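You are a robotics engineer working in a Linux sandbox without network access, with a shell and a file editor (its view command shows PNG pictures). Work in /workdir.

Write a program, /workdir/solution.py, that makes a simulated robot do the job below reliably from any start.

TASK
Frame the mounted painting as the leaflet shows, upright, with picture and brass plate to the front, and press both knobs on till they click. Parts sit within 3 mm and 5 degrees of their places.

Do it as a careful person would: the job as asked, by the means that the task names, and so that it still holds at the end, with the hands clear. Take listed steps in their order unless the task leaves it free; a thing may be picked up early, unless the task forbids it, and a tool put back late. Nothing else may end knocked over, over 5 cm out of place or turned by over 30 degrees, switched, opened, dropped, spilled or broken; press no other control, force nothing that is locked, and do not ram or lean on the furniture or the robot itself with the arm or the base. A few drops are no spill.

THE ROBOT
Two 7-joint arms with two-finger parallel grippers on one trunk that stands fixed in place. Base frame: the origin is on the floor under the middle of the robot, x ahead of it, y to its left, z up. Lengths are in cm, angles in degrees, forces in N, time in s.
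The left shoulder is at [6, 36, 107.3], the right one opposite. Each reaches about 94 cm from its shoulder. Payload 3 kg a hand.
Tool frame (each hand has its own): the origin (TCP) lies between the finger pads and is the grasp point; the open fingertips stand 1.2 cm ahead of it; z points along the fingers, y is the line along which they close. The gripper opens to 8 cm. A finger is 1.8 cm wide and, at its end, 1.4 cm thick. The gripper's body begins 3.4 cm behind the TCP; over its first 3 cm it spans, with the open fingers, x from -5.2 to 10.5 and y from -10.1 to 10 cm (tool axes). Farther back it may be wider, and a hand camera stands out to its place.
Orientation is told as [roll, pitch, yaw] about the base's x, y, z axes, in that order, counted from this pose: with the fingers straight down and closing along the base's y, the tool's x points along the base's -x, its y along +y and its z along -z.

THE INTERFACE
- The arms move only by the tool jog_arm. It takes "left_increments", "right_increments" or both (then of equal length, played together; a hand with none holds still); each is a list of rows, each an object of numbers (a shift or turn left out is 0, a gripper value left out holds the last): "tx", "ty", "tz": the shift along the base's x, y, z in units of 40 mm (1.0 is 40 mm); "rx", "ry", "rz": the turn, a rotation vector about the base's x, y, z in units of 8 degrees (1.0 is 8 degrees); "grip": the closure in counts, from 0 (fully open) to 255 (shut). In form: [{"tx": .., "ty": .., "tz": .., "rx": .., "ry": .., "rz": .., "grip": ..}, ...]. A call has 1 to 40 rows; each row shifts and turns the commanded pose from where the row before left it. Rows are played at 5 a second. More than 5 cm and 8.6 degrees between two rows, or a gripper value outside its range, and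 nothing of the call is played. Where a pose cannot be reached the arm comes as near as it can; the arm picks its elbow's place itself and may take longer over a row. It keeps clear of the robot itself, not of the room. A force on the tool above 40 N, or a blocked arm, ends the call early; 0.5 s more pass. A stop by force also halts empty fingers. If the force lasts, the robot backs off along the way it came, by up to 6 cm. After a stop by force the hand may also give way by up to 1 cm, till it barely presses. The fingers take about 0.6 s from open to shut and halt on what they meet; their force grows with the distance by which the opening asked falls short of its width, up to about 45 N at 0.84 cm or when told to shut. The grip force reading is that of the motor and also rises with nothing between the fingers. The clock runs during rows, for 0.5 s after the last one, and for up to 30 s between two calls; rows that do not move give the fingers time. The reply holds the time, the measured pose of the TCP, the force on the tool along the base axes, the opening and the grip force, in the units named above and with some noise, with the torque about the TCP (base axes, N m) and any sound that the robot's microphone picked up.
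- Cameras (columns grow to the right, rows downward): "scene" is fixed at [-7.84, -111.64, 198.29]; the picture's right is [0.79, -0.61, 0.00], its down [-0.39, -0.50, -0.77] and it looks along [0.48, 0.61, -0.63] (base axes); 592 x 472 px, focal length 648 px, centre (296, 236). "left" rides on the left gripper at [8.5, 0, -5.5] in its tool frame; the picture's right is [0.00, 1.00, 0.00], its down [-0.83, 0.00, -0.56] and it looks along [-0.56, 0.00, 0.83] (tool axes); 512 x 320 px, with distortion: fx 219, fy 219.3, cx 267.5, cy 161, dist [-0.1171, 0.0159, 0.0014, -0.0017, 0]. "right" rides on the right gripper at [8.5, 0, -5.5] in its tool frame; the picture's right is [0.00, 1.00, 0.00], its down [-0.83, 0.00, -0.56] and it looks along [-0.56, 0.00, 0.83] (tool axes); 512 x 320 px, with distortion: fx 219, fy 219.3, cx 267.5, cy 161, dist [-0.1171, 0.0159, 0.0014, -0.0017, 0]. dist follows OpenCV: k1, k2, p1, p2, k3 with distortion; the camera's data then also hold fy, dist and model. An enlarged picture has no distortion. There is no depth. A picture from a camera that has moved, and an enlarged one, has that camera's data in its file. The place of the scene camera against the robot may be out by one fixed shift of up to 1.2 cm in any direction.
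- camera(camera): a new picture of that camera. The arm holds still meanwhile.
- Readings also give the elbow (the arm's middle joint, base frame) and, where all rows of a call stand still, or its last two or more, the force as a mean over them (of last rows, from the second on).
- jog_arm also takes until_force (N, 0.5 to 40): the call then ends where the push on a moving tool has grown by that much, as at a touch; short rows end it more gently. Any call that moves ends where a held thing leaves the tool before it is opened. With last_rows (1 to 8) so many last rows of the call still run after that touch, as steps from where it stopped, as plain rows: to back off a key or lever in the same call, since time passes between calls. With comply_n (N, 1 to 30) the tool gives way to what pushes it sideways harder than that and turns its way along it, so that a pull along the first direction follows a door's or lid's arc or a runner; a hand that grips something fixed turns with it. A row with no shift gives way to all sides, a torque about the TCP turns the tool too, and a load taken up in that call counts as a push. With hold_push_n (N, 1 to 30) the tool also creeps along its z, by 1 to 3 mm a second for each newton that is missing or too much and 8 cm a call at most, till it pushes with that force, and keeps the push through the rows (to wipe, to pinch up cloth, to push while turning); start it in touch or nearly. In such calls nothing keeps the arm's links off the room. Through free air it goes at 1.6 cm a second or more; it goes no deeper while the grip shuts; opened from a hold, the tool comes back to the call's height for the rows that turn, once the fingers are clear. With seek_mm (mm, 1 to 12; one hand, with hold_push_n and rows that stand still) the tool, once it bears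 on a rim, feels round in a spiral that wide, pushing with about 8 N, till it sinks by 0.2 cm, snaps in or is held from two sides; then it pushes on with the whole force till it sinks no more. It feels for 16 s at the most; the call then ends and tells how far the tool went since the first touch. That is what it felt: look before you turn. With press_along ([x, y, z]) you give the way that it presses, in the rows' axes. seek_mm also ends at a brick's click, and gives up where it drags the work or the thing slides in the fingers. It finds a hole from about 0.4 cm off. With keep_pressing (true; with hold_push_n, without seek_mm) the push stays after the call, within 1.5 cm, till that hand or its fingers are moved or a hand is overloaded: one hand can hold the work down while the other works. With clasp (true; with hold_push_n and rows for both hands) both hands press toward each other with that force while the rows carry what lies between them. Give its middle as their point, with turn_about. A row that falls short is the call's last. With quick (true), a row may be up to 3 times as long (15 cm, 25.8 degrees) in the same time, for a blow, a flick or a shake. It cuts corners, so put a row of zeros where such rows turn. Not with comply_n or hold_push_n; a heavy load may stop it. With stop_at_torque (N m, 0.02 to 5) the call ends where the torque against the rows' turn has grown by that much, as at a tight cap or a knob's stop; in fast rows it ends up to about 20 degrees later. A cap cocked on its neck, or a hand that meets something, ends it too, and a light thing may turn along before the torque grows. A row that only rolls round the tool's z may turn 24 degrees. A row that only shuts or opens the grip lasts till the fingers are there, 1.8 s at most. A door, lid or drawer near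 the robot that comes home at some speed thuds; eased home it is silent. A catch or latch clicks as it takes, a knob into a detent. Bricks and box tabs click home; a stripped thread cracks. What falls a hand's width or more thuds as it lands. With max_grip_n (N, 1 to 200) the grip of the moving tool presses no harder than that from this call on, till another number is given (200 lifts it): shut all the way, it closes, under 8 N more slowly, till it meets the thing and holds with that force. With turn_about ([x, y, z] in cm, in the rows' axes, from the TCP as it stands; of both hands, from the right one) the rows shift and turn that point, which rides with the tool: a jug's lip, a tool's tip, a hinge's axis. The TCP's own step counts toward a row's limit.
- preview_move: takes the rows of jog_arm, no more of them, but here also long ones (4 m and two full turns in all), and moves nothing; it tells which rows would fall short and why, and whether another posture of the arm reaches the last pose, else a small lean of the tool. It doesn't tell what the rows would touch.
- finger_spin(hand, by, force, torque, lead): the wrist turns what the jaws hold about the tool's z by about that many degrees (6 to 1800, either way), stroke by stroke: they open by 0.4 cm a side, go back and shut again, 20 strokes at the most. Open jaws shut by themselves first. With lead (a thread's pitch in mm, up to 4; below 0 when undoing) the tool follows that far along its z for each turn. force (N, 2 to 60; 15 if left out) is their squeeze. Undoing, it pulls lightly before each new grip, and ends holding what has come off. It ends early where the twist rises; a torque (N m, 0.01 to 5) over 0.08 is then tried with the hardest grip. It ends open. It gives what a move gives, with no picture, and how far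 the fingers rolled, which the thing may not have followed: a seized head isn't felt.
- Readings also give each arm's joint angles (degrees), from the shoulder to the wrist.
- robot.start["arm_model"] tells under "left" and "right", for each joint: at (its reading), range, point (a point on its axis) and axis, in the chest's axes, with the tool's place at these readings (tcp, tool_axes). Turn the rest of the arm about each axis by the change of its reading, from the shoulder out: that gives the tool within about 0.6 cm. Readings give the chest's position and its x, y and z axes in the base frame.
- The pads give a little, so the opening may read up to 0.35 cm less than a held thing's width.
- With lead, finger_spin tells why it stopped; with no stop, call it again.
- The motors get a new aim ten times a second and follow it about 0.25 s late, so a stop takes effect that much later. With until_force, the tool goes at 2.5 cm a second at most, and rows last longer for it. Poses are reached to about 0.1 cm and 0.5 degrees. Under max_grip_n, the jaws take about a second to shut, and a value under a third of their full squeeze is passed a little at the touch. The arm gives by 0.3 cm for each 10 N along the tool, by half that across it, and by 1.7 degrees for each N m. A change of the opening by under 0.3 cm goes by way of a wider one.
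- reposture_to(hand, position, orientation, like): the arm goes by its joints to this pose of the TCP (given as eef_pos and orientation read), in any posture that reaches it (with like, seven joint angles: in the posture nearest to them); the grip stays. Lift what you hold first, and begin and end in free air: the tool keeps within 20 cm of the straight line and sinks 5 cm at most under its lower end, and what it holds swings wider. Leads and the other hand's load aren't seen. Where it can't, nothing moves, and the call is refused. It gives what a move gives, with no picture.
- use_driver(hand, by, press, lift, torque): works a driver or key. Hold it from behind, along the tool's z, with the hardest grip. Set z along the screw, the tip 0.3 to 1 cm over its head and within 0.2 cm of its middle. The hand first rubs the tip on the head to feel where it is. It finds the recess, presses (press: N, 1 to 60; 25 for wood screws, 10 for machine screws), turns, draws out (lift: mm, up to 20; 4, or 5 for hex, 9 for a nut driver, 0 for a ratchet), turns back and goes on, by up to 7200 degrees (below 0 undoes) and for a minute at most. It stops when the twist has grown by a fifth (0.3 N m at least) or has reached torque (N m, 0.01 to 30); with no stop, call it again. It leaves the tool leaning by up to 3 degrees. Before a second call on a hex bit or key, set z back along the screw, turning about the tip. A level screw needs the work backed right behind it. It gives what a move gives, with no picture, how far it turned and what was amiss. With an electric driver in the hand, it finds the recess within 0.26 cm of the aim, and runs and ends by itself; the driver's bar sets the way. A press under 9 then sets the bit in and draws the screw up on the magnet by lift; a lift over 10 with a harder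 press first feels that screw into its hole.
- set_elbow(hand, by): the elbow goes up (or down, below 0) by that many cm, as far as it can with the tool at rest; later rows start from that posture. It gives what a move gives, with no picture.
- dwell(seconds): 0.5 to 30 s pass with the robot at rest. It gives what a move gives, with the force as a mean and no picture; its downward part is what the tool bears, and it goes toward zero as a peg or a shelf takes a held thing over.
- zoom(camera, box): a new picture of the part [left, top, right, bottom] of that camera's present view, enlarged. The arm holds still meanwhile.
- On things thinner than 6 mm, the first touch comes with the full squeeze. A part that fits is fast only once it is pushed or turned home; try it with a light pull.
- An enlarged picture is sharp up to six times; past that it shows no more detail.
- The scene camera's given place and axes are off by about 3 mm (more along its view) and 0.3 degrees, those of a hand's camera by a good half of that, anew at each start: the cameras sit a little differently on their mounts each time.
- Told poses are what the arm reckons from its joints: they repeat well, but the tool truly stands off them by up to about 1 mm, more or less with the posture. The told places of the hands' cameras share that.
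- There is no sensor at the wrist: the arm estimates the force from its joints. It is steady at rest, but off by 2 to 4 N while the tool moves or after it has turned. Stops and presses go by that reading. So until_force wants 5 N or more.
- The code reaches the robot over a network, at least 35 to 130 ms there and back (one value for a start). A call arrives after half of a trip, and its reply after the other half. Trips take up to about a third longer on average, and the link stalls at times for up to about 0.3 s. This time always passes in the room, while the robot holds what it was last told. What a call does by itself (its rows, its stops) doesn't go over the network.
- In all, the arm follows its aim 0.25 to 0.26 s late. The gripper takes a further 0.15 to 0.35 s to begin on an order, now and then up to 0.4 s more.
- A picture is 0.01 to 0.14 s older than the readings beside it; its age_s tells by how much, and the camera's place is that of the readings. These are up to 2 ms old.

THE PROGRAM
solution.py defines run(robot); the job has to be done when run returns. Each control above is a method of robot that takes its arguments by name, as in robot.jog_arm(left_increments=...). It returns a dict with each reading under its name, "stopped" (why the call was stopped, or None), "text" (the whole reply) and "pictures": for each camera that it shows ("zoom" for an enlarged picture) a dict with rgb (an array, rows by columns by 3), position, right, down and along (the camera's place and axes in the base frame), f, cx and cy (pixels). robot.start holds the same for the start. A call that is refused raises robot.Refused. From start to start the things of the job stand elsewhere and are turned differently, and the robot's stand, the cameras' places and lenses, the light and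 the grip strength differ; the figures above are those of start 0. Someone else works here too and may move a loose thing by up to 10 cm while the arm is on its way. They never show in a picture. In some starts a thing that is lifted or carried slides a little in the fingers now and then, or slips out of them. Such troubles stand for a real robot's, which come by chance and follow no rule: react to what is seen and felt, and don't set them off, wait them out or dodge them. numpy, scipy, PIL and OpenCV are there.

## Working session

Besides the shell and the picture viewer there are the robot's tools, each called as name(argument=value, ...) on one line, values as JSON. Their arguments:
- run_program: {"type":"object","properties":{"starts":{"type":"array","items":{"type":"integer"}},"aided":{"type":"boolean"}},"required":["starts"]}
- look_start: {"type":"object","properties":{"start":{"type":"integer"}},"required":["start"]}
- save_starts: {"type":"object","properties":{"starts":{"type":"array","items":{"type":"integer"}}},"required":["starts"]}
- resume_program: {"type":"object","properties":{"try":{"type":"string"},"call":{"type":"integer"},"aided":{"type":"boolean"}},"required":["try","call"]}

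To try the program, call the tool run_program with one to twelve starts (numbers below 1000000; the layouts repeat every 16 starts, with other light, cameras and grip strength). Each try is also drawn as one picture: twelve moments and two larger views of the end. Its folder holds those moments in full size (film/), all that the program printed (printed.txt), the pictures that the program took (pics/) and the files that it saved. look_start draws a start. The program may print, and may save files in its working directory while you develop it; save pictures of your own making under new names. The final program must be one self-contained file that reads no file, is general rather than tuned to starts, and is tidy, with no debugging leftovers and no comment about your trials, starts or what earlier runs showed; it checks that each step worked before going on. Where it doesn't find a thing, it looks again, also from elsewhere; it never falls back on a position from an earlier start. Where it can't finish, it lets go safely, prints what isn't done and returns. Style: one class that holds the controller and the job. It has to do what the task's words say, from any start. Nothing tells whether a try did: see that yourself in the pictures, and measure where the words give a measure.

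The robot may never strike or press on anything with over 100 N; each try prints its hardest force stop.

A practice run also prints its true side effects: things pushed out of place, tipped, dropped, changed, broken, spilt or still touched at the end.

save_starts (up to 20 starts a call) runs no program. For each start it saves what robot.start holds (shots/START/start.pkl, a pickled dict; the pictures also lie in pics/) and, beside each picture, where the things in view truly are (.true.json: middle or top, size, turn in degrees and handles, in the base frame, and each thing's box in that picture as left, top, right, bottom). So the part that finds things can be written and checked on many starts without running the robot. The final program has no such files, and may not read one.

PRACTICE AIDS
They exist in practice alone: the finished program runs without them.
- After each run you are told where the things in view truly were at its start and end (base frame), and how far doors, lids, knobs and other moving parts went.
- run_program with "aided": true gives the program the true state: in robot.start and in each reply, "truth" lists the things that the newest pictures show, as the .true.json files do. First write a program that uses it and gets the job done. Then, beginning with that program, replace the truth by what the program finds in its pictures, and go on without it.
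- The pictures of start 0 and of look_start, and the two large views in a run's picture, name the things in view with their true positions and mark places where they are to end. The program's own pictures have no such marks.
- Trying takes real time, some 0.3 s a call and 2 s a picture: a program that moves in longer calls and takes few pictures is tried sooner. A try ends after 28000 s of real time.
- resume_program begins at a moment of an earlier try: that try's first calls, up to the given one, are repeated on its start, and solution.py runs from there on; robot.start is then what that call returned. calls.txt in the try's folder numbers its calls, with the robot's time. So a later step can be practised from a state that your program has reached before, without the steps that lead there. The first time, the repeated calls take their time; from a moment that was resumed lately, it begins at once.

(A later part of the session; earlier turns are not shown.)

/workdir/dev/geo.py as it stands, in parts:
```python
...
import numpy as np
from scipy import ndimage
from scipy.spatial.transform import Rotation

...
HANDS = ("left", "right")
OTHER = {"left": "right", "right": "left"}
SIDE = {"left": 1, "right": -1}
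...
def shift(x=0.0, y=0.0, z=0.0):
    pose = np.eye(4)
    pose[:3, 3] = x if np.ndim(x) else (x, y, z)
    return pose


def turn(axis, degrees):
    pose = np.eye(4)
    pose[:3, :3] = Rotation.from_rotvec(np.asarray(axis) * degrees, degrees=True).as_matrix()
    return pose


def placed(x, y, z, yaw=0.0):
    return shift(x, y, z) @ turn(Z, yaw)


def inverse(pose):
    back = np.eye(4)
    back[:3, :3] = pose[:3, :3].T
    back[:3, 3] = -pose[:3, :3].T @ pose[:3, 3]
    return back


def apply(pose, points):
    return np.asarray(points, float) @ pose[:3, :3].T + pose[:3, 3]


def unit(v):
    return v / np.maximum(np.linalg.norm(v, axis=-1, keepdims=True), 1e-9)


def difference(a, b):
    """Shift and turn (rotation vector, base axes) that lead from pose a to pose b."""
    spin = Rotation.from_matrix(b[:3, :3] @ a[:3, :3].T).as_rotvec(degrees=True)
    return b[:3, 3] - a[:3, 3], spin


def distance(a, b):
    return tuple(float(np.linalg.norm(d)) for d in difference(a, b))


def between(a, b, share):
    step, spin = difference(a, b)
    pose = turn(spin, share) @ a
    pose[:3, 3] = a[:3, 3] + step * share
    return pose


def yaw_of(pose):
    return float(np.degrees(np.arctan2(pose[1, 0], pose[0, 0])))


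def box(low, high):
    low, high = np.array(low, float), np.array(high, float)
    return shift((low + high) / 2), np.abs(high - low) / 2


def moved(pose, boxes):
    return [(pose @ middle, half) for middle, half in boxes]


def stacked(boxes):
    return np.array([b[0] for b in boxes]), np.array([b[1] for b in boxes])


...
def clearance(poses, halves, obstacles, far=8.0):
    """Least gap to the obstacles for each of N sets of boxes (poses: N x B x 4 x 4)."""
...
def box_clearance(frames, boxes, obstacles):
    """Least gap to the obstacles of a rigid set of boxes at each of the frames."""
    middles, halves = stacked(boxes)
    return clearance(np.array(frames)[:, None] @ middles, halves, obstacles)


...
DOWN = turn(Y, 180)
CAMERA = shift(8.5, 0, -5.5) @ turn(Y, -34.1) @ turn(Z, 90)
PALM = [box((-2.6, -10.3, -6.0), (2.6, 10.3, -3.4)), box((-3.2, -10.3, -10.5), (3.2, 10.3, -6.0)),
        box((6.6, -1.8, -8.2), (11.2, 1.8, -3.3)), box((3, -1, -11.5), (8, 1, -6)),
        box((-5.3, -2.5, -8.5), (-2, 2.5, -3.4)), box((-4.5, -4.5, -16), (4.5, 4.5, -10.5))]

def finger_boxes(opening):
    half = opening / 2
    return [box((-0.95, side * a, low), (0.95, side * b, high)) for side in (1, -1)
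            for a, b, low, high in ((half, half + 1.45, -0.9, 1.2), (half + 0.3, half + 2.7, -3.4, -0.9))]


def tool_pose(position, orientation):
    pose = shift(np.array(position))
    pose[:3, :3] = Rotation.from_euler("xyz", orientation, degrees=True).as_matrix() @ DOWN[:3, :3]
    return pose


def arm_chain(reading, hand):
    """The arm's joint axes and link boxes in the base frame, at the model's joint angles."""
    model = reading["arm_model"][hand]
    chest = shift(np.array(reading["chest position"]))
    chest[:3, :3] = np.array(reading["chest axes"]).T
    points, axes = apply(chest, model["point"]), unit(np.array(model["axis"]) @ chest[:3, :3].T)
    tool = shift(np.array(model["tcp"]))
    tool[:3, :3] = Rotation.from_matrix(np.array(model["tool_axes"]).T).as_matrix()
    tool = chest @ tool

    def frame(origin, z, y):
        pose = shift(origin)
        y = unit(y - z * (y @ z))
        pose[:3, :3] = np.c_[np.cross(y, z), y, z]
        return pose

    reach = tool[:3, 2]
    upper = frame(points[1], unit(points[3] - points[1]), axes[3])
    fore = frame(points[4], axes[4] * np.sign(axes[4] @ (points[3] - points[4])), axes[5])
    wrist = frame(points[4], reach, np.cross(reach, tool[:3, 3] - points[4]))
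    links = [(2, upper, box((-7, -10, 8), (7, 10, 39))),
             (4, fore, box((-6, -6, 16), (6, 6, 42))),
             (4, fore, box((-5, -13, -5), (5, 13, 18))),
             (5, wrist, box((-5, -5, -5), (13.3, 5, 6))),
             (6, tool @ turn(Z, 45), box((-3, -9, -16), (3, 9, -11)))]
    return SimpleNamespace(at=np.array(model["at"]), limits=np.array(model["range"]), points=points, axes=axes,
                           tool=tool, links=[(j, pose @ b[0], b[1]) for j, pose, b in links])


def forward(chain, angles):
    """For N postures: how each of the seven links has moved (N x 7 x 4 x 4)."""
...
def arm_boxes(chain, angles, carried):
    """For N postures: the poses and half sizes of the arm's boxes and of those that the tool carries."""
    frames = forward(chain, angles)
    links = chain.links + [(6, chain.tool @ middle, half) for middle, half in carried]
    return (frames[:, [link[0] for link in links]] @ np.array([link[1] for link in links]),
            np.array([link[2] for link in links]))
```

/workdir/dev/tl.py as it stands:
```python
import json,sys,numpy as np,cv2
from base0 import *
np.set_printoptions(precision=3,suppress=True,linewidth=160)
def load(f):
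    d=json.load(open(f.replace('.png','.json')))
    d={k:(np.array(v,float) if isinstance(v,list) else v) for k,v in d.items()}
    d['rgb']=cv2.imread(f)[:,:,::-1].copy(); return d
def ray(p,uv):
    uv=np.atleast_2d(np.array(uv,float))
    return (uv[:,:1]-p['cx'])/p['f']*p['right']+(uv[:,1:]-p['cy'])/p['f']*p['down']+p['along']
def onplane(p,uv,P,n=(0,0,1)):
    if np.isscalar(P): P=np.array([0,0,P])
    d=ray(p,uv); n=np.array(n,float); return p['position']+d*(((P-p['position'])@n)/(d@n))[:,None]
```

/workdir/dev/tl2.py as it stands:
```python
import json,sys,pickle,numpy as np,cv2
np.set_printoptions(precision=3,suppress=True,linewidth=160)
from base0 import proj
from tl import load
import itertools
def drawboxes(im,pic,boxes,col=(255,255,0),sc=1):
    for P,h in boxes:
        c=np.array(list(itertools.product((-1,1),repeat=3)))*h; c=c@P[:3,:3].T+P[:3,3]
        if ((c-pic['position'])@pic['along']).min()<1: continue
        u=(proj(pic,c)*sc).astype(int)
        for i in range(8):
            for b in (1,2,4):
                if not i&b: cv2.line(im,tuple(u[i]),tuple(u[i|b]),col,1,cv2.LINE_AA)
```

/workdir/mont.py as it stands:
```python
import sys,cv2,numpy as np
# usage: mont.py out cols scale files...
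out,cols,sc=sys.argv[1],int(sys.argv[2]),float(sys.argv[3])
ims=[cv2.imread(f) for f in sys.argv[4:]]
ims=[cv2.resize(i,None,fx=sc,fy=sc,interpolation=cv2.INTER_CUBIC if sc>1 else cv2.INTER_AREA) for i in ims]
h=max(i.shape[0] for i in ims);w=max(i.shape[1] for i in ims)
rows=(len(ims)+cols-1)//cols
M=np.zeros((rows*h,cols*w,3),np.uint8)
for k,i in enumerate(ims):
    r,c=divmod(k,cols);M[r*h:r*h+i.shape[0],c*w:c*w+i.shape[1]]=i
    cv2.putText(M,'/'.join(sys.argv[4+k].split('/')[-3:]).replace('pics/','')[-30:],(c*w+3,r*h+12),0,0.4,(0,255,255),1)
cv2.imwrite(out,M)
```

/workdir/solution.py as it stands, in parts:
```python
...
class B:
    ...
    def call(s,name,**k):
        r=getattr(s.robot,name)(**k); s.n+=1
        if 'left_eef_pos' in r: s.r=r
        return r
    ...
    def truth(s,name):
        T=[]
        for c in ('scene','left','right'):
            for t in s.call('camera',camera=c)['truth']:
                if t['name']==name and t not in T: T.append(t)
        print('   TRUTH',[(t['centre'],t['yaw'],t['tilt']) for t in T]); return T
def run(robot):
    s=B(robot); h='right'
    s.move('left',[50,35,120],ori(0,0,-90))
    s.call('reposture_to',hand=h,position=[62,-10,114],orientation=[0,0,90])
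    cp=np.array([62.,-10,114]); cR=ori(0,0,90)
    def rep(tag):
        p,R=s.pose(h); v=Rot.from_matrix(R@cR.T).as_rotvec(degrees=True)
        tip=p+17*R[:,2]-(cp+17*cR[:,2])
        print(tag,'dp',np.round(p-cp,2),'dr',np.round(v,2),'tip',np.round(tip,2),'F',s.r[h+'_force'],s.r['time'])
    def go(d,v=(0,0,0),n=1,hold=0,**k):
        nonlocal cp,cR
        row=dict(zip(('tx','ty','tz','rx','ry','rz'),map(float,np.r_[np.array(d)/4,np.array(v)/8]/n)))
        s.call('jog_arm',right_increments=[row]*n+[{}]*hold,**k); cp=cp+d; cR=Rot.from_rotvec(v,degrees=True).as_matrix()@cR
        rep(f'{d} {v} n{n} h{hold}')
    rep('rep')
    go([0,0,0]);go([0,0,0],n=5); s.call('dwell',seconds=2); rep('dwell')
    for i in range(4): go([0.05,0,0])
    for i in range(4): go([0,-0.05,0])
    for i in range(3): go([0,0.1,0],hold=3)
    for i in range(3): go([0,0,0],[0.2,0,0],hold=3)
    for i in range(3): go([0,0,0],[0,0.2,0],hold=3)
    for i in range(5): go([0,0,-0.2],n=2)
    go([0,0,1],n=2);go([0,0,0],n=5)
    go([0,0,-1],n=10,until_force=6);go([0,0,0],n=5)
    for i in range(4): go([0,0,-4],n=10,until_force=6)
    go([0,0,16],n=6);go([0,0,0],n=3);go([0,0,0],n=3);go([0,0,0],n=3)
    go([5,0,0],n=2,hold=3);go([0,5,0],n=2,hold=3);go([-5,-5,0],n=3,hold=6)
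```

```bash
cd /workdir
cd dev; python3 - <<'E'
t=open('geo.py').read()
a=t.index('PALM = ['); b=t.index('def finger_boxes')
t=t[:a]+'''PALM = [box((-2.8, -10.5, -6.0), (2.8, 10.5, -3.2)), box((-3.5, -10.6, -10.5), (3.5, 10.6, -6.0)),
        box((7.0, -2.0, -8.8), (11.3, 2.0, -4.2)), box((3, -1, -10.5), (8, 1, -6)),
        box((-5.6, -2.6, -9.0), (-2, 2.6, -4.1)), box((-5, -5, -16), (5, 5, -10.5))]
PEDESTAL = [box((-40, -60, 0), (24, 60, 76))] + [box((-8, y - 12, 70), (17, y + 12, 116)) for y in (36, -36)]
EASY_POSTURE = np.array([15.0, 10, 5, 110, 0, 70, -45])


'''+t[b:]
t=t.replace("box((-5, -13, -5), (5, 13, 18))","box((-5.5, -6.5, -5.5), (5.5, 13.5, 18))").replace("box((-3, -9, -16), (3, 9, -11))","box((-3.3, -9.3, -16), (3.3, 0, -10.7))").replace("box((-5, -5, -5), (13.3, 5, 6))","box((-5.5, -5.5, -5.5), (13.8, 5.5, 6))")
t=t.replace("links = [(2, upper, box((-7, -10, 8), (7, 10, 39))),","links = [(2, upper, box((-7, -10, 20), (7, 10, 39))),")
t=t.replace("from scipy import ndimage\n","from scipy.sparse.csgraph import shortest_path\n")
t+='''

def solve_postures(chain, poses, seeds, rounds=45, relax=0.25):
    """Joint angles that put the tool at each pose, and whether each was reached."""
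    angles = np.array(seeds, float)
    low, high = chain.limits[:, 0] + 9, chain.limits[:, 1] - 9
    low[3] = 38
    middle, span = (low + high) / 2, (high - low) / 2
    for left in range(rounds, -1, -1):
        frames = forward(chain, angles)
        tool = frames[:, 6] @ chain.tool
        spin = Rotation.from_matrix(poses[:, :3, :3] @ tool[:, :3, :3].transpose(0, 2, 1)).as_rotvec()
        error = np.c_[(poses[:, :3, 3] - tool[:, :3, 3]) / 40, spin]
        size = np.linalg.norm(error, axis=1, keepdims=True)
        if left == 0:
            return angles, size[:, 0] < 0.003
        axes = (frames[..., :3, :3] @ chain.axes[..., None])[..., 0]
        points = (frames[..., :3, :3] @ chain.points[..., None])[..., 0] + frames[..., :3, 3]
        jacobian = np.concatenate([np.cross(axes, tool[:, None, :3, 3] - points) / 40, axes], axis=2)
        normal = jacobian.transpose(0, 2, 1) @ jacobian + (1e-4 + 0.02 * size[..., None]) * np.eye(6)
        pull = -((angles - middle) / span) ** 7 - np.radians(angles - EASY_POSTURE) * [0.2, 0, 0.4, 0, 0, 0, 0]
        pull *= relax if left > 6 else 0
        rest = error * np.minimum(1, 0.4 / np.maximum(size, 1e-9)) - (pull[:, None] @ jacobian)[:, 0]
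        step = pull + (jacobian @ np.linalg.solve(normal, rest[..., None]))[..., 0]
        angles = np.clip(angles + np.degrees(step), low, high)


def posture_cost(chain, angles):
    """How near to the joints' ends, how stretched and how twisted the postures are."""
    room = np.minimum(angles - chain.limits[:, 0], chain.limits[:, 1] - angles)
    room[..., 3] = np.minimum(room[..., 3], angles[..., 3] - 30)
    twist = ((angles - EASY_POSTURE) / [120, 400, 90, 400, 130, 400, 400]) ** 2
    return (np.maximum(1 - room / 40, 0) ** 2).sum(-1) * 3 + twist.sum(-1)


# ---------------------------------------------------------------- the parts

def box_edges(middle, half, sharp=True):
    """Rows of: both ends of an edge, the normals of its two faces, and 1 if it shows as a crease."""
    rows = []
    for axis, a, b in itertools.product(range(3), (-1, 1), (-1, 1)):
        along, first, second = np.roll(middle[:3, :3].T, -axis, 0)
        sizes = np.roll(half, -axis)
        centre = middle[:3, 3] + a * sizes[1] * first + b * sizes[2] * second
        rows.append(np.r_[centre - sizes[0] * along, centre + sizes[0] * along, a * first, b * second, sharp])
    return rows


def rim_edges(corners, normal):
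    return [np.r_[a, b, normal, normal, 1] for a, b in zip(corners, np.roll(corners, -1, 0))]


def circle(radius, y, z, count=20):
    angle = np.linspace(0, 2 * np.pi, count, endpoint=False)
    return np.c_[radius * np.cos(angle), y + radius * np.sin(angle), np.full(count, z)]


def turned_edges(profile):
    """Edges of a body turned about z from (radius, z) pairs; they show only on its outline."""
    rings = np.array([circle(radius, 0, z) for radius, z in profile])
    ahead = np.roll(rings, -1, 1)
    normals = unit(np.cross(ahead[:-1] + ahead[1:] - rings[:-1] - rings[1:], rings[1:] - rings[:-1]))
    rows = []
    for i, k in itertools.product(range(len(profile) - 1), range(rings.shape[1])):
        rows.append(np.r_[rings[i, k], rings[i + 1, k], normals[i, k], normals[i, k - 1], 0])
        if i:
            rows.append(np.r_[rings[i, k], ahead[i, k], normals[i, k], normals[i - 1, k], 0])
    return rows


def rectangle(half_x, half_y, y, z):
    return np.array([(-half_x, y - half_y, z), (half_x, y - half_y, z), (half_x, y + half_y, z), (-half_x, y + half_y, z)])


# A part's axes are those it has in the finished frame: x to the back, z up. A post's
# grooves face its +y. The plinth's origin is on its top, every other part's at its foot.
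SOCKET_Y, PLINTH_HEIGHT = 6.9, 2.4
POST_HEIGHT, TENON, DOWEL = 18.0, 1.8, 2.2
SHEET_WIDTH, SHEET_HEIGHT, SLOT_FLOOR = 12.7, 17.8, 0.6
RAIL_HEIGHT, KNOB_HEIGHT = 1.4, 2.2
GROOVE_X = {"board": 0.99, "painting": 0.33, "mount": -0.33, "pane": -0.99}


def make_shapes():
    def shape(boxes, edges):
        return SimpleNamespace(boxes=boxes, edges=np.array(edges))

    plinth = box((-4, -10.5, -PLINTH_HEIGHT), (4, 10.5, 0))
    sockets = [e for y in (SOCKET_Y, -SOCKET_Y) for e in rim_edges(rectangle(1.14, 0.74, y, 0), Z)]
    post = box((-1.6, -1.1, 0), (1.6, 1.1, POST_HEIGHT))
    tenon = box((-1.1, -0.7, -TENON), (1.1, 0.7, 0))
    tip = POST_HEIGHT + DOWEL
    dowel = turned_edges([(0.4, POST_HEIGHT), (0.4, tip - 0.25), (0.28, tip), (0.01, tip)])
    unbroken = [e for e in box_edges(*post) if not (e[1] > 0 and e[4] > 0 and e[2] == e[5])]
    rail = box((-1.8, -8.8, 0), (1.8, 8.8, RAIL_HEIGHT))
    holes = [e for y in (SOCKET_Y, -SOCKET_Y) for e in rim_edges(circle(0.5, y, RAIL_HEIGHT, 12), Z)]
    knob = [(0.01, 0), (0.9, 0), (0.9, 1.1), (1.1, 1.5), (1.1, 1.75), (0.85, 2.0), (0.45, 2.16), (0.01, KNOB_HEIGHT)]
    block = box((-3, -4, 0), (3, 4, 2.6))
    shapes = {
        "plinth": shape([plinth], box_edges(*plinth) + sockets),
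        "post": shape([post, tenon, box((-0.3, -0.3, POST_HEIGHT), (0.3, 0.3, tip))],
                      unbroken + [e for e in box_edges(*tenon) if min(e[2], e[5]) < -1] + dowel),
        "rail": shape([rail], box_edges(*rail) + holes),
        "knob": shape([box((-1.0, -1.0, 0), (1.0, 1.0, KNOB_HEIGHT))], turned_edges(knob)),
        "block": shape([block], box_edges(*block)),
        "leaflet": shape([box((-0.3, -22, 0), (0.3, 22, 31))], []),
    }
    for name in GROOVE_X:
        half = 0.15 if name == "board" else 0.1
        sheet = box((-half, -SHEET_WIDTH / 2, 0), (half, SHEET_WIDTH / 2, SHEET_HEIGHT))
        shapes[name] = shape([sheet], box_edges(*sheet, sharp=False))
    return shapes


SHAPES = make_shapes()


def new_part(kind, pose):
    return SimpleNamespace(kind=kind, pose=pose, holder=None, in_hand=None, seat=None, block=None)


def boxes_of(parts):
    return [b for part in parts for b in moved(part.pose, SHAPES[part.kind].boxes)]


def corners_of(boxes):
    signs = np.array(list(itertools.product((-1, 1), repeat=3)))
    return np.concatenate([apply(middle, signs * half) for middle, half in boxes])


def middle_of(part):
    return (part.pose @ SHAPES[part.kind].boxes[0][0])[:3, 3]


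# ---------------------------------------------------------------- seeing

def project(view, points):
    local = (points - view.pose[:3, 3]) @ view.pose[:3, :3]
    return local[..., :2] / np.maximum(local[..., 2:], 0.1) * view.focal + view.centre


def in_picture(view, pixels, border=0):
    return ((pixels > border) & (pixels < np.array(view.rgb.shape[1::-1]) - 1 - border)).all(-1)


def sample(image, pixels):
    flat = pixels.reshape(-1, pixels.shape[-2], 2).astype(np.float32)
    values = cv2.remap(image, flat, None, cv2.INTER_LINEAR, borderMode=cv2.BORDER_REPLICATE)
    return values.reshape(pixels.shape[:-1] + image.shape[2:])


def hidden(eye, points, boxes, grow=0.0):
    """Which of the points lie behind one of the boxes as seen from the eye."""
    if not boxes or not len(points):
        return np.zeros(len(points), bool)
    poses, halves = stacked(boxes)
    halves = (halves + grow)[:, None]
    start = np.einsum("bki,bk->bi", poses[:, :3, :3], eye - poses[:, :3, 3])[:, None]
    ray = (points - eye) @ poses[:, :3, :3]
    ray[np.abs(ray) < 1e-9] = 1e-9
    a, b = (-halves - start) / ray, (halves - start) / ray
    enter, leave = np.minimum(a, b).max(-1), np.maximum(a, b).min(-1)
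    return ((enter < leave) & (enter > 0) & (enter < 1)).any(0)


def edge_points(view, group, others, spacing=7.0):
    """Points on the visible edges of a group of parts, with the edges' directions and numbers."""
    eye = view.pose[:3, 3]
    ends, seen = [], []
    for part in group:
        edges = SHAPES[part.kind].edges
        sight = unit(apply(inverse(part.pose), eye) - (edges[:, :3] + edges[:, 3:6]) / 2)
        first, second = (sight * edges[:, 6:9]).sum(1), (sight * edges[:, 9:12]).sum(1)
        seen.append((first * second <= 0) | ((edges[:, 12] > 0) & (np.minimum(first, second) > 0.12)))
        ends.append(apply(part.pose, edges[:, :6].reshape(-1, 2, 3)))
    ends = np.concatenate(ends)[np.concatenate(seen)]
    length = np.linalg.norm(np.diff(project(view, ends), axis=1)[:, 0], axis=1)
    counts = np.where(length > 1.5, np.clip(length / spacing, 1, 120), 0).astype(int)
    number = np.repeat(np.arange(len(ends)), counts)
    share = (np.arange(len(number)) - (np.cumsum(counts) - counts)[number] + 0.5) / counts[number]
    along = (ends[:, 1] - ends[:, 0])[number]
    points = ends[number, 0] + share[:, None] * along
    keep = in_picture(view, project(view, points), 4) & ((points - eye) @ view.pose[:3, 2] > 3)
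    solid = [p for p in group + others if p.kind != "pane"]
    keep[keep] = ~(hidden(eye, points[keep], boxes_of([p for p in solid if p.kind != "knob"]), -0.04)
                   | hidden(eye, points[keep], view.robot, 0.15))
    return points[keep], unit(along[keep]), number[keep]


def edge_normals(view, points, directions):
    pixels = project(view, points)
    tangent = unit(project(view, points + 0.01 * directions) - pixels + 1e-9)
    return pixels, tangent[..., ::-1] * [-1, 1]


def edge_offsets(view, pixels, normals, number, reach):
    """How far along its normal the likeliest picture edge lies from each pixel, and its strength."""
    steps = np.arange(-reach - 2, reach + 2.1, 0.5)
    line = pixels[:, None] + steps[:, None] * normals[:, None]
    beside = 2 * (normals[:, ::-1] * [-1, 1])[:, None]
    profile = sum(sample(view.lab, line + k * beside) for k in (-1, 0, 1)) / 3
    slope = np.linalg.norm(profile[:, 2:] - profile[:, :-2], axis=-1)
    same = (number[1:] == number[:-1])[:, None]
    pooled = slope.copy()
    pooled[1:] += 0.5 * np.where(same, slope[:-1], slope[1:])
    pooled[:-1] += 0.5 * np.where(same, slope[1:], slope[:-1])
    pooled[[0, -1]] += 0.5 * slope[[0, -1]]
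    before, here, after = pooled[:, :-2] / 2, pooled[:, 1:-1] / 2, pooled[:, 2:] / 2
    steps = steps[2:-2]
    merit = np.where((here > before) & (here >= after), here / (here + 3), 0) * np.exp(-0.7 * (steps / reach) ** 2)
    rows, best = np.arange(len(merit)), merit.argmax(1)
    before, here, after = before[rows, best], here[rows, best], after[rows, best]
    offsets = steps[best] + 0.25 * np.clip((after - before) / np.maximum(2 * here - before - after, 1e-6), -1, 1)
    return offsets, np.where(merit[rows, best] > 0, here, 0)


def edge_field(view, blur):
    """The picture's edges as a blurred field of doubled gradient angles."""
    dx, dy = (cv2.Sobel(view.lab, cv2.CV_32F, k, 1 - k) / 8 for k in (1, 0))
    xx, yy, xy = (dx * dx).sum(-1), (dy * dy).sum(-1), (dx * dy).sum(-1)
    return cv2.GaussianBlur(np.dstack([xx - yy, 2 * xy]) / (xx + yy + 2.5)[..., None], (0, 0), blur)


def move_group(group, motion):
    for part in group:
        part.pose = motion @ part.pose


def search(views, group, others, motions, grain):
    """Moves the group by that one of the motions which lays its edges best on the pictures' edges."""
    scores = np.zeros(len(motions))
    for view in views:
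        points, directions, _ = edge_points(view, group, others, 10.0)
        if len(points) < 5:
            continue
        field = edge_field(view, max(1.0, grain * view.focal / np.median(np.linalg.norm(points - view.pose[:3, 3], axis=1))))
        spins = motions[:, :3, :3].transpose(0, 2, 1)
        pixels, normals = edge_normals(view, points @ spins + motions[:, None, :3, 3], directions @ spins)
        doubled = np.stack([normals[..., 0] ** 2 - normals[..., 1] ** 2, 2 * normals[..., 0] * normals[..., 1]], -1)
        scores += ((sample(field, pixels) * doubled).sum(-1) * in_picture(view, pixels)).sum(1)
    move_group(group, motions[scores.argmax()])


def plane_motions(frame, reach, step, swing, swing_step):
    """Shifts along a frame's x and y with turns about its z, as motions in the base frame."""
    offsets = np.arange(-reach, reach + 1e-6, step)
    shifts = np.array([shift(x, y) for x in offsets for y in offsets])
    turns = np.array([turn(Z, a) for a in np.arange(-swing, swing + 1e-6, swing_step)])
    return frame @ (shifts[:, None] @ turns).reshape(-1, 4, 4) @ inverse(frame)


def small_motion(vector):
    return shift(vector[:3]) @ turn(vector[3:6], np.degrees(1))


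def fit(views, bodies, others, camera_slack=(0.0, 0.0, 0.0), reaches=(9, 6, 4, 3, 2.5, 2.5)):
    """Lays the edges of rigid groups of parts on the pictures' edges by least squares.

    A body is (group, frame, slack): how far the group may shift along and turn about the
    frame's axes. camera_slack tells how far each camera may shift, turn and change its focal
    length. Returns, for each body, the share of its edge points that lie on an edge and their
    number, and each camera's change.
    """
    cameras = sorted({view.camera for view in views})
    slack = [np.r_[body[2][:3], np.radians(body[2][3:])] for body in bodies]
    slack += [np.r_[[camera_slack[0]] * 3, [np.radians(camera_slack[1])] * 3, camera_slack[2]]] * len(cameras)
    stiffness = 1 / np.maximum(np.concatenate(slack), 1e-6) ** 2
    total = np.zeros(len(stiffness))
    everything = [part for body in bodies for part in body[0]] + others
    for reach in reaches:
        rows, misses, weights, tallies = [], [], [], np.zeros((len(bodies), 2))
        for view, (b, (group, frame, _)) in itertools.product(views, enumerate(bodies)):
            rest = [part for part in everything if not any(part is member for member in group)]
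            points, directions, number = edge_points(view, group, rest)
            if len(points) < 2:
                continue
            pixels, normals = edge_normals(view, points, directions)
            offsets, strength = edge_offsets(view, pixels, normals, number, reach)
            local = apply(inverse(view.pose), points)
            scale = view.focal / local[:, 2:]
            outward = ((pixels - view.centre) * normals).sum(1, keepdims=True)
            slope = np.c_[normals * scale, -outward / local[:, 2:]]
            in_frame = slope @ view.pose[:3, :3].T @ frame[:3, :3]
            row = np.zeros((len(points), len(total)))
            row[:, 6 * b:6 * b + 6] = np.c_[in_frame, np.cross(apply(inverse(frame), points), in_frame)]
            first = 6 * len(bodies) + 7 * cameras.index(view.camera)
            row[:, first:first + 7] = np.c_[-slope, -np.cross(local, slope), outward]
            variance = (0.3 ** 2 + (0.02 * scale[:, 0]) ** 2) * np.maximum(1, np.bincount(number)[number] / 5)
            rows.append(row)
            misses.append(offsets)
            weights.append(np.clip(strength - 0.7, 0, 2.5) / 2.5 / variance)
            tallies[b] += ((strength > 1.0) & (np.abs(offsets) < np.maximum(1.5, 0.04 * scale[:, 0]))).sum(), len(points)
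        if not rows:
            break
        rows, misses, weights = np.concatenate(rows), np.concatenate(misses), np.concatenate(weights)
        step = np.zeros(len(total))
        for width in (1.0, 0.5, 0.35, 0.3):
            weight = weights / (1 + ((misses - rows @ step) / (width * reach)) ** 2) ** 2
            step = np.linalg.solve(rows.T @ (rows * weight[:, None]) + np.diag(stiffness),
                                   rows.T @ (misses * weight) - stiffness * total)
        total += step
        for b, (group, frame, _) in enumerate(bodies):
            move_group(group, frame @ small_motion(step[6 * b:6 * b + 6]) @ inverse(frame))
        for view in views:
            change = step[6 * len(bodies) + 7 * cameras.index(view.camera):][:7]
            view.pose, view.focal = view.pose @ small_motion(change), view.focal * (1 + change[6])
    matches = [(found / max(count, 1), int(count)) for found, count in tallies]
    return matches, dict(zip(cameras, total[6 * len(bodies):].reshape(-1, 7)))


def make_view(camera, picture, robot_boxes, error=np.eye(4), focal_scale=1.0):
    pose = shift(np.array(picture["position"]))
    pose[:3, :3] = Rotation.from_matrix(np.c_[picture["right"], picture["down"], picture["along"]]).as_matrix()
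    rgb = np.asarray(picture["rgb"])
    lab = cv2.cvtColor(cv2.GaussianBlur(rgb.astype(np.float32) / 255, (0, 0), 0.8), cv2.COLOR_RGB2Lab)
    return SimpleNamespace(camera=camera, rgb=rgb, lab=lab * np.float32([0.8, 1, 1]), pose=pose @ error,
                           focal=picture["f"] * focal_scale, centre=np.array([picture["cx"], picture["cy"]]) - 0.5,
                           robot=robot_boxes)
'''
open('geo.py','w').write(t)
E
cat >> tl2.py <<'E'
def overlay(view,groups,others,sc=1.5):
    import geo
    im=cv2.resize(view.rgb[:,:,::-1],None,fx=sc,fy=sc,interpolation=cv2.INTER_CUBIC)
    allp=[p for g in groups for p in g]+others
    for k,g in enumerate(groups):
        P,D,n=geo.edge_points(view,g,[p for p in allp if not any(p is m for m in g)])
        for u in (geo.project(view,P)+0.5)*sc-0.5: cv2.circle(im,(int(u[0]*8),int(u[1]*8)),8,[(255,0,255),(255,255,0),(0,255,255),(255,0,0)][k%4],-1,cv2.LINE_AA,3)
    return im
E
python3 - <<'E'
from geo import *; from tl2 import *; import time
D='../runs/004_start4/pics/'
V={n:make_view('right',load(D+n+'_zoom.png'),[]) for n in ('004','006','008','012','014','017','018','020')}
pl=new_part('plinth',placed(79.8,-15.3,77.4,-13)); po=new_part('post',placed(76.4,-30.7,76.6,-5)@turn(Y,90)@turn(Z,180)@shift(0,0,-9.2)); ra=new_part('rail',placed(60.4,-24.8,75,-5)); kn=new_part('knob',placed(69.3,-22.5,75))
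flat=np.array([.3,.3,.001,.01,.01,2]); parts=[pl,po,ra,kn]
bodies=[([p],shift(middle_of(p)),flat) for p in parts]
t=time.time()
for i in range(2): print(fit(list(V.values()),bodies,[],(.3,.3,.01),reaches=(20,14,9,6,4,3,2.5)))
print(time.time()-t,[ (middle_of(p),yaw_of(p.pose)) for p in parts])
for k,(n,v) in enumerate(V.items()): cv2.imwrite(f'/tmp/h{k}.png',overlay(v,[[p] for p in parts],[],1.25))
E
python3 ../mont.py /tmp/m.png 3 1 /tmp/h[0234567].png
```

```text
([(np.float64(0.888045540796964), 527), (np.float64(0.6584507042253521), 284), (np.float64(0.9766839378238342), 386), (np.float64(0.6206896551724138), 87)], {'right': array([ 0.037,  0.109, -0.342,  0.003,  0.004,  0.002,  0.003])})
([(np.float64(0.8840304182509505), 526), (np.float64(0.6619718309859155), 284), (np.float64(0.9766839378238342), 386), (np.float64(0.6091954022988506), 87)], {'right': array([-0.009,  0.004, -0.099,  0.   ,  0.   ,  0.   ,  0.004])})
0.24130463600158691 [(array([ 79.897, -15.337,  76.2  ]), -12.791136434274188), (array([ 76.358, -30.632,  76.6  ]), 160.8681735714258), (array([ 60.498, -24.774,  75.7  ]), -5.344563304450261), (array([ 69.3  , -22.562,  76.1  ]), -0.48405017471049927)]
```

View /tmp/m.png

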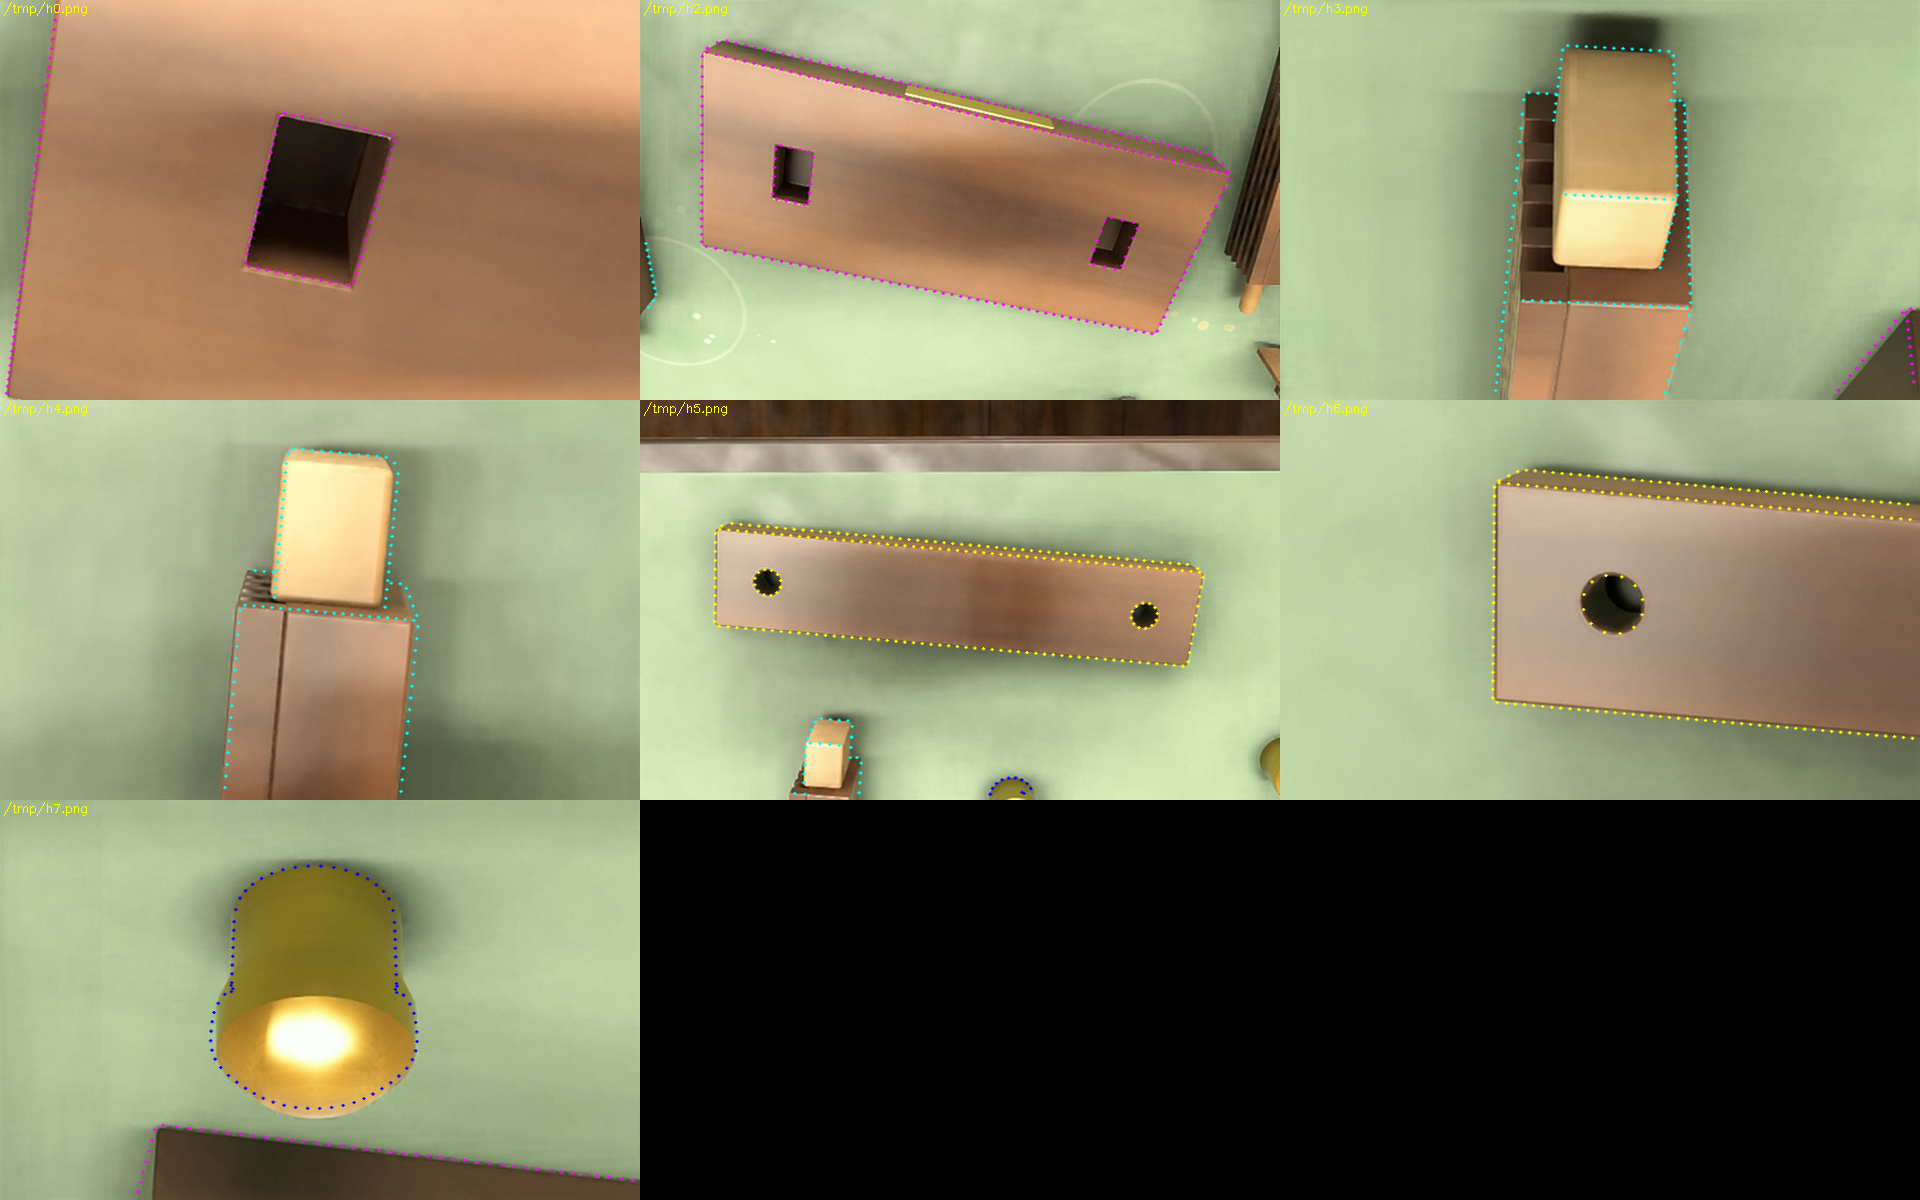

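```bash
cd /workdir/dev; cat > ctl.py <<'E'


# ---------------------------------------------------------------- grasps

def top_grasp(height, yaw, lean=0.0):
    """The tool from above in a part's axes; at yaw +-90 the fingers close along the part's x."""
    return shift(0, 0, height) @ turn(X, lean) @ turn(Z, yaw) @ DOWN


def seating_grasps(kind):
    """Grasps with which a part can be put in its place, each with a penalty."""
    if kind == "knob":
        return [(top_grasp(1.55, yaw), 0.0) for yaw in range(0, 360, 30)]
    if kind == "rail":
        return [(top_grasp(1.5, yaw), 0.0) for yaw in (90, -90)]
    height = POST_HEIGHT - 0.6 if kind == "post" else SHEET_HEIGHT - 1.0
    return [(top_grasp(height, yaw, lean), abs(lean) / 8) for yaw in (90, -90) for lean in (0, 12, -12)]


def side_grasps(kind):
    """Grasps that leave the top of a post or sheet free for the other hand."""
    if kind == "post":
        return [(shift(0, 0, z) @ turn(Z, face) @ top_grasp(0, yaw, 90 + lean) @ shift(0, 0, -0.45),
                 abs(z - 8.5) / 4 + abs(lean) / 25)
                for z in (1.5, 3.5, 5.5, 7, 8.5, 10.5, 12.5) for face in (0, 90, 180, 270)
                for yaw in (90, -90) for lean in (0, 15, -15, 30, -30)]
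    if kind in GROOVE_X:
        return [(shift(0, side * (SHEET_WIDTH / 2 - 1.4), 0) @ top_grasp(z, yaw, -side * lean), abs(z - 9) / 8)
                for side in (1, -1) for z in (6, 9, 12, 15) for yaw in (90, -90) for lean in (30, 45, 60, 75, 90)]
    return []


def grasp_width(kind, grasp):
    return 2.2 if kind == "knob" else 2 * float(np.abs(grasp[:3, 1]) @ SHAPES[kind].boxes[0][1])


REST = {hand: placed(46, 40 * SIDE[hand], 120) @ DOWN for hand in HANDS}
JOINT_LEVER = np.radians([75, 75, 45, 55, 25, 35, 15])
ON_TABLE = np.array([0.5, 0.5, 0.05, 0.1, 0.1, 4])
BETWEEN_PADS = np.array([0.5, 0.08, 0.5, 0.6, 4, 0.6])
ARM_SLACK = (0.06, 0.06, 0.0)


class Framer:
    """Controls the robot and does the job. A step that goes wrong raises RuntimeError."""

    def __init__(self, robot):
        self.robot, self.reading = robot, robot.start
        self.chain = {hand: arm_chain(robot.start, hand) for hand in HANDS}
        self.lens = {hand: robot.start["pictures"][hand] for hand in HANDS}
        self.camera_error = {hand: np.eye(4) for hand in HANDS}
        self.focal_scale = dict.fromkeys(HANDS, 1.0)
        self.table_low, self.table_high = np.array([54.0, -95, 70]), np.array([125.0, 43, 75])
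        self.parts, self.unknown = [], []
        self.random = np.random.default_rng(0)
        self.clicked = False

    # ------------------------------------------------------------ state

    def send(self, control, **arguments):
        reply = getattr(self.robot, control)(**arguments)
        if "left_eef_pos" in reply:
            self.reading = reply
            self.clicked |= "click" in reply["text"].lower()
            for part in self.parts:
                if part.holder:
                    part.pose = self.tool(part.holder) @ part.in_hand
        return reply

    def tool(self, hand):
        return tool_pose(self.reading[f"{hand}_eef_pos"], self.reading[f"{hand}_orientation"])

    def angles(self, hand):
        return np.array(self.reading[f"{hand}_joint angles"])

    def opening(self, hand):
        return self.reading[f"{hand}_grip_width"]

    def load(self, hand):
        return next((part for part in self.parts if part.holder == hand), None)

    def all_of(self, *kinds):
        return [part for part in self.parts if part.kind in kinds]

    def but(self, group):
        return [part for part in self.parts if not any(part is member for member in group)]

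    @property
    def plinth(self):
        return self.all_of("plinth")[0]

    @property
    def frame(self):
        return [self.plinth] + [part for part in self.parts if part.seat is not None]

    def hand_boxes(self, hand, opening=None, loaded=True):
        """The boxes of a hand, and of what it holds, in the tool's axes."""
        boxes = PALM + finger_boxes(self.opening(hand) if opening is None else opening)
        part = self.load(hand)
        return boxes + moved(part.in_hand, SHAPES[part.kind].boxes) if part and loaded else boxes

    def whole_arm(self, hand, angles=None, opening=None):
        angles = self.angles(hand) if angles is None else angles
        poses, halves = arm_boxes(self.chain[hand], angles, self.hand_boxes(hand, opening, loaded=False))
        return list(zip(poses[0], halves))

    def obstacles(self, hand, ignore=(), other_arm=True):
        parts = [part for part in self.but(ignore) if part.holder != hand]
        fixed = [box(self.table_low, self.table_high)] + PEDESTAL + self.unknown
        return fixed + boxes_of(parts) + (self.whole_arm(OTHER[hand]) if other_arm else [])

    def check_loads(self):
        for hand in HANDS:
            part = self.load(hand)
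            if part and self.opening(hand) < 0.3 * grasp_width(part.kind, inverse(part.in_hand)):
                part.holder = None
                raise RuntimeError(f"the {part.kind} slipped out of the {hand} hand")

    # ------------------------------------------------------------ planning

    def plans(self, hand, routes, carried, obstacles, penalty=None, margin=0.15, most=120):
        """The routes (lists of tool poses) that the arm can follow freely, the cheapest first."""
        routes, chain = np.array(routes), self.chain[hand]
        if not len(routes):
            return []
        penalty = np.zeros(len(routes)) if penalty is None else np.array(penalty, float)
        wrist = routes[:, :, :3, 3] - 20.7 * routes[:, :, :3, 2] - chain.points[0]
        index = np.nonzero(np.linalg.norm(wrist, axis=-1).max(1) < 81)[0]
        index = index[np.argsort(penalty[index], kind="stable")]
        free = []
        for first in range(0, len(index), most):
            batch = index[first:first + most]
            room = box_clearance(routes[batch].reshape(-1, 4, 4), carried, obstacles)
            free += list(batch[room.reshape(len(batch), -1).min(1) > margin])
            if len(free) >= most:
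                break
        if not free:
            return []
        seeds = [self.angles(hand)] + [np.r_[EASY_POSTURE[:6], roll] for roll in (-140, -45, 50)]
        index = np.repeat(free, len(seeds))
        angles, steps = np.tile(seeds, (len(free), 1)), []
        for k in range(routes.shape[1]):
            angles, reached = solve_postures(chain, routes[index, k], angles, *((10, 0.0) if k else ()))
            index, angles, steps = index[reached], angles[reached], [s[reached] for s in steps + [angles]]
            if not len(index):
                return []
        steps = np.stack(steps, 1)
        poses, halves = arm_boxes(chain, steps.reshape(-1, 7), carried)
        links = len(chain.links)
        room = np.minimum(clearance(poses[:, :links], halves[:links], obstacles) - 0.5,
                          clearance(poses[:, links:links + len(PALM)], halves[links:links + len(PALM)], obstacles))
        room = room.reshape(len(index), -1).min(1)
        travel = np.abs(steps[:, -1] - self.angles(hand)).max(1) / 300
        cost = penalty[index] + posture_cost(chain, steps).max(1) + 1.2 * np.maximum(1.5 - room, 0) + travel
        found = {}
        for i in np.argsort(cost):
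            if room[i] > margin:
                found.setdefault(index[i], SimpleNamespace(hand=hand, index=index[i], route=routes[index[i]],
                                                           angles=steps[i], cost=cost[i]))
        return list(found.values())

    def joint_path(self, hand, goal):
        """Postures from the present one to the goal, joined by free straight lines."""
        chain, start = self.chain[hand], self.angles(hand)
        carried, obstacles, part = self.hand_boxes(hand), self.obstacles(hand), self.load(hand)

        def room(angles):
            poses, halves = arm_boxes(chain, angles, carried)
            least = clearance(poses, halves, obstacles, 3.0)
            if part:
                least = np.minimum(least, poses[:, -len(SHAPES[part.kind].boxes), 0, 3] - self.table_low[0])
            return least

        ends = np.minimum(room(np.array([start, goal])), 2.0) - 0.15

        def is_free(a, b):
            line = np.linspace(a, b, int(np.abs(b - a) @ JOINT_LEVER / 2) + 2)
            need = np.minimum(ends[0] + 0.05 * np.abs(line - start) @ JOINT_LEVER,
                              ends[1] + 0.05 * np.abs(line - goal) @ JOINT_LEVER)
            return (room(line) >= np.minimum(need, 1.8)).all()

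        if is_free(start, goal):
            return [goal]
        for spread in (1.0, 1.5, 2.5):
            lifts = np.array([shift(dx, 0, dz) for dx in (0, -5, -12) for dz in (4, 10, 17, 25)])
            tools = forward(chain, [start, goal])[:, 6] @ chain.tool
            raised = solve_postures(chain, (lifts @ tools[:, None]).reshape(-1, 4, 4),
                                    np.repeat([start, goal], len(lifts), 0), 15, 0.0)[0].reshape(2, -1, 7)
            share = self.random.uniform(0, 1, (120, 1))
            mixed = (raised[0, self.random.integers(len(lifts), size=120)] * share
                     + raised[1, self.random.integers(len(lifts), size=120)] * (1 - share))
            mixed += spread * self.random.normal(0, [7, 7, 7, 7, 14, 14, 20], (120, 7))
            nodes = np.clip(np.concatenate([*raised, mixed]), chain.limits[:, 0] + 9, chain.limits[:, 1] - 9)
            nodes = np.concatenate([[start, goal], nodes[room(nodes) > 1.0]])
            length = np.linalg.norm((nodes[:, None] - nodes) * JOINT_LEVER, axis=-1) + 8
            checked = set()
            for _ in range(250):
                before = shortest_path(length, indices=0, return_predecessors=True)[1]
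                if before[1] < 0:
                    break
                path = [1]
                while path[0]:
                    path.insert(0, before[path[0]])
                for a, b in zip(path, path[1:]):
                    if (a, b) not in checked and not is_free(nodes[a], nodes[b]):
                        length[a, b] = length[b, a] = 0
                        break
                    checked.add((a, b))
                else:
                    return list(nodes[path[1:]])
        raise RuntimeError(f"the {hand} arm finds no free way")

    # ------------------------------------------------------------ moving

    def travel(self, hand, goal):
        """Brings an arm through free air into a posture."""
        chain, start = self.chain[hand], self.angles(hand)
        if np.abs(goal - start).max() < 1:
            return
        for corner in self.joint_path(hand, goal):
            pieces = int((np.abs(corner - start) / [40, 30, 40, 40, 60, 50, 90]).max()) + 1
            for angles in np.linspace(start, corner, pieces + 1)[1:]:
                way = forward(chain, np.linspace(self.angles(hand), angles, 5)[1:])[:, 6] @ chain.tool
                turns = Rotation.from_matrix((way[-1] @ inverse(DOWN))[:3, :3]).as_euler("xyz", degrees=True)
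                try:
                    reply = self.send("reposture_to", hand=hand, position=way[-1][:3, 3].tolist(),
                                      orientation=turns.tolist(), like=angles.tolist())
                except self.robot.Refused:
                    reply = self.glide(hand, *way)
                self.check_loads()
                if reply["stopped"] or distance(self.tool(hand), way[-1])[0] > 1.0:
                    raise RuntimeError(f"the {hand} arm was stopped on its way")
            start = corner

    def glide(self, hand, *poses, step=2.0, hold=0, **options):
        """Moves the tool along straight lines through the poses."""
        rows, here = [], self.tool(hand)
        for pose in poses:
            offset, spin = difference(here, pose)
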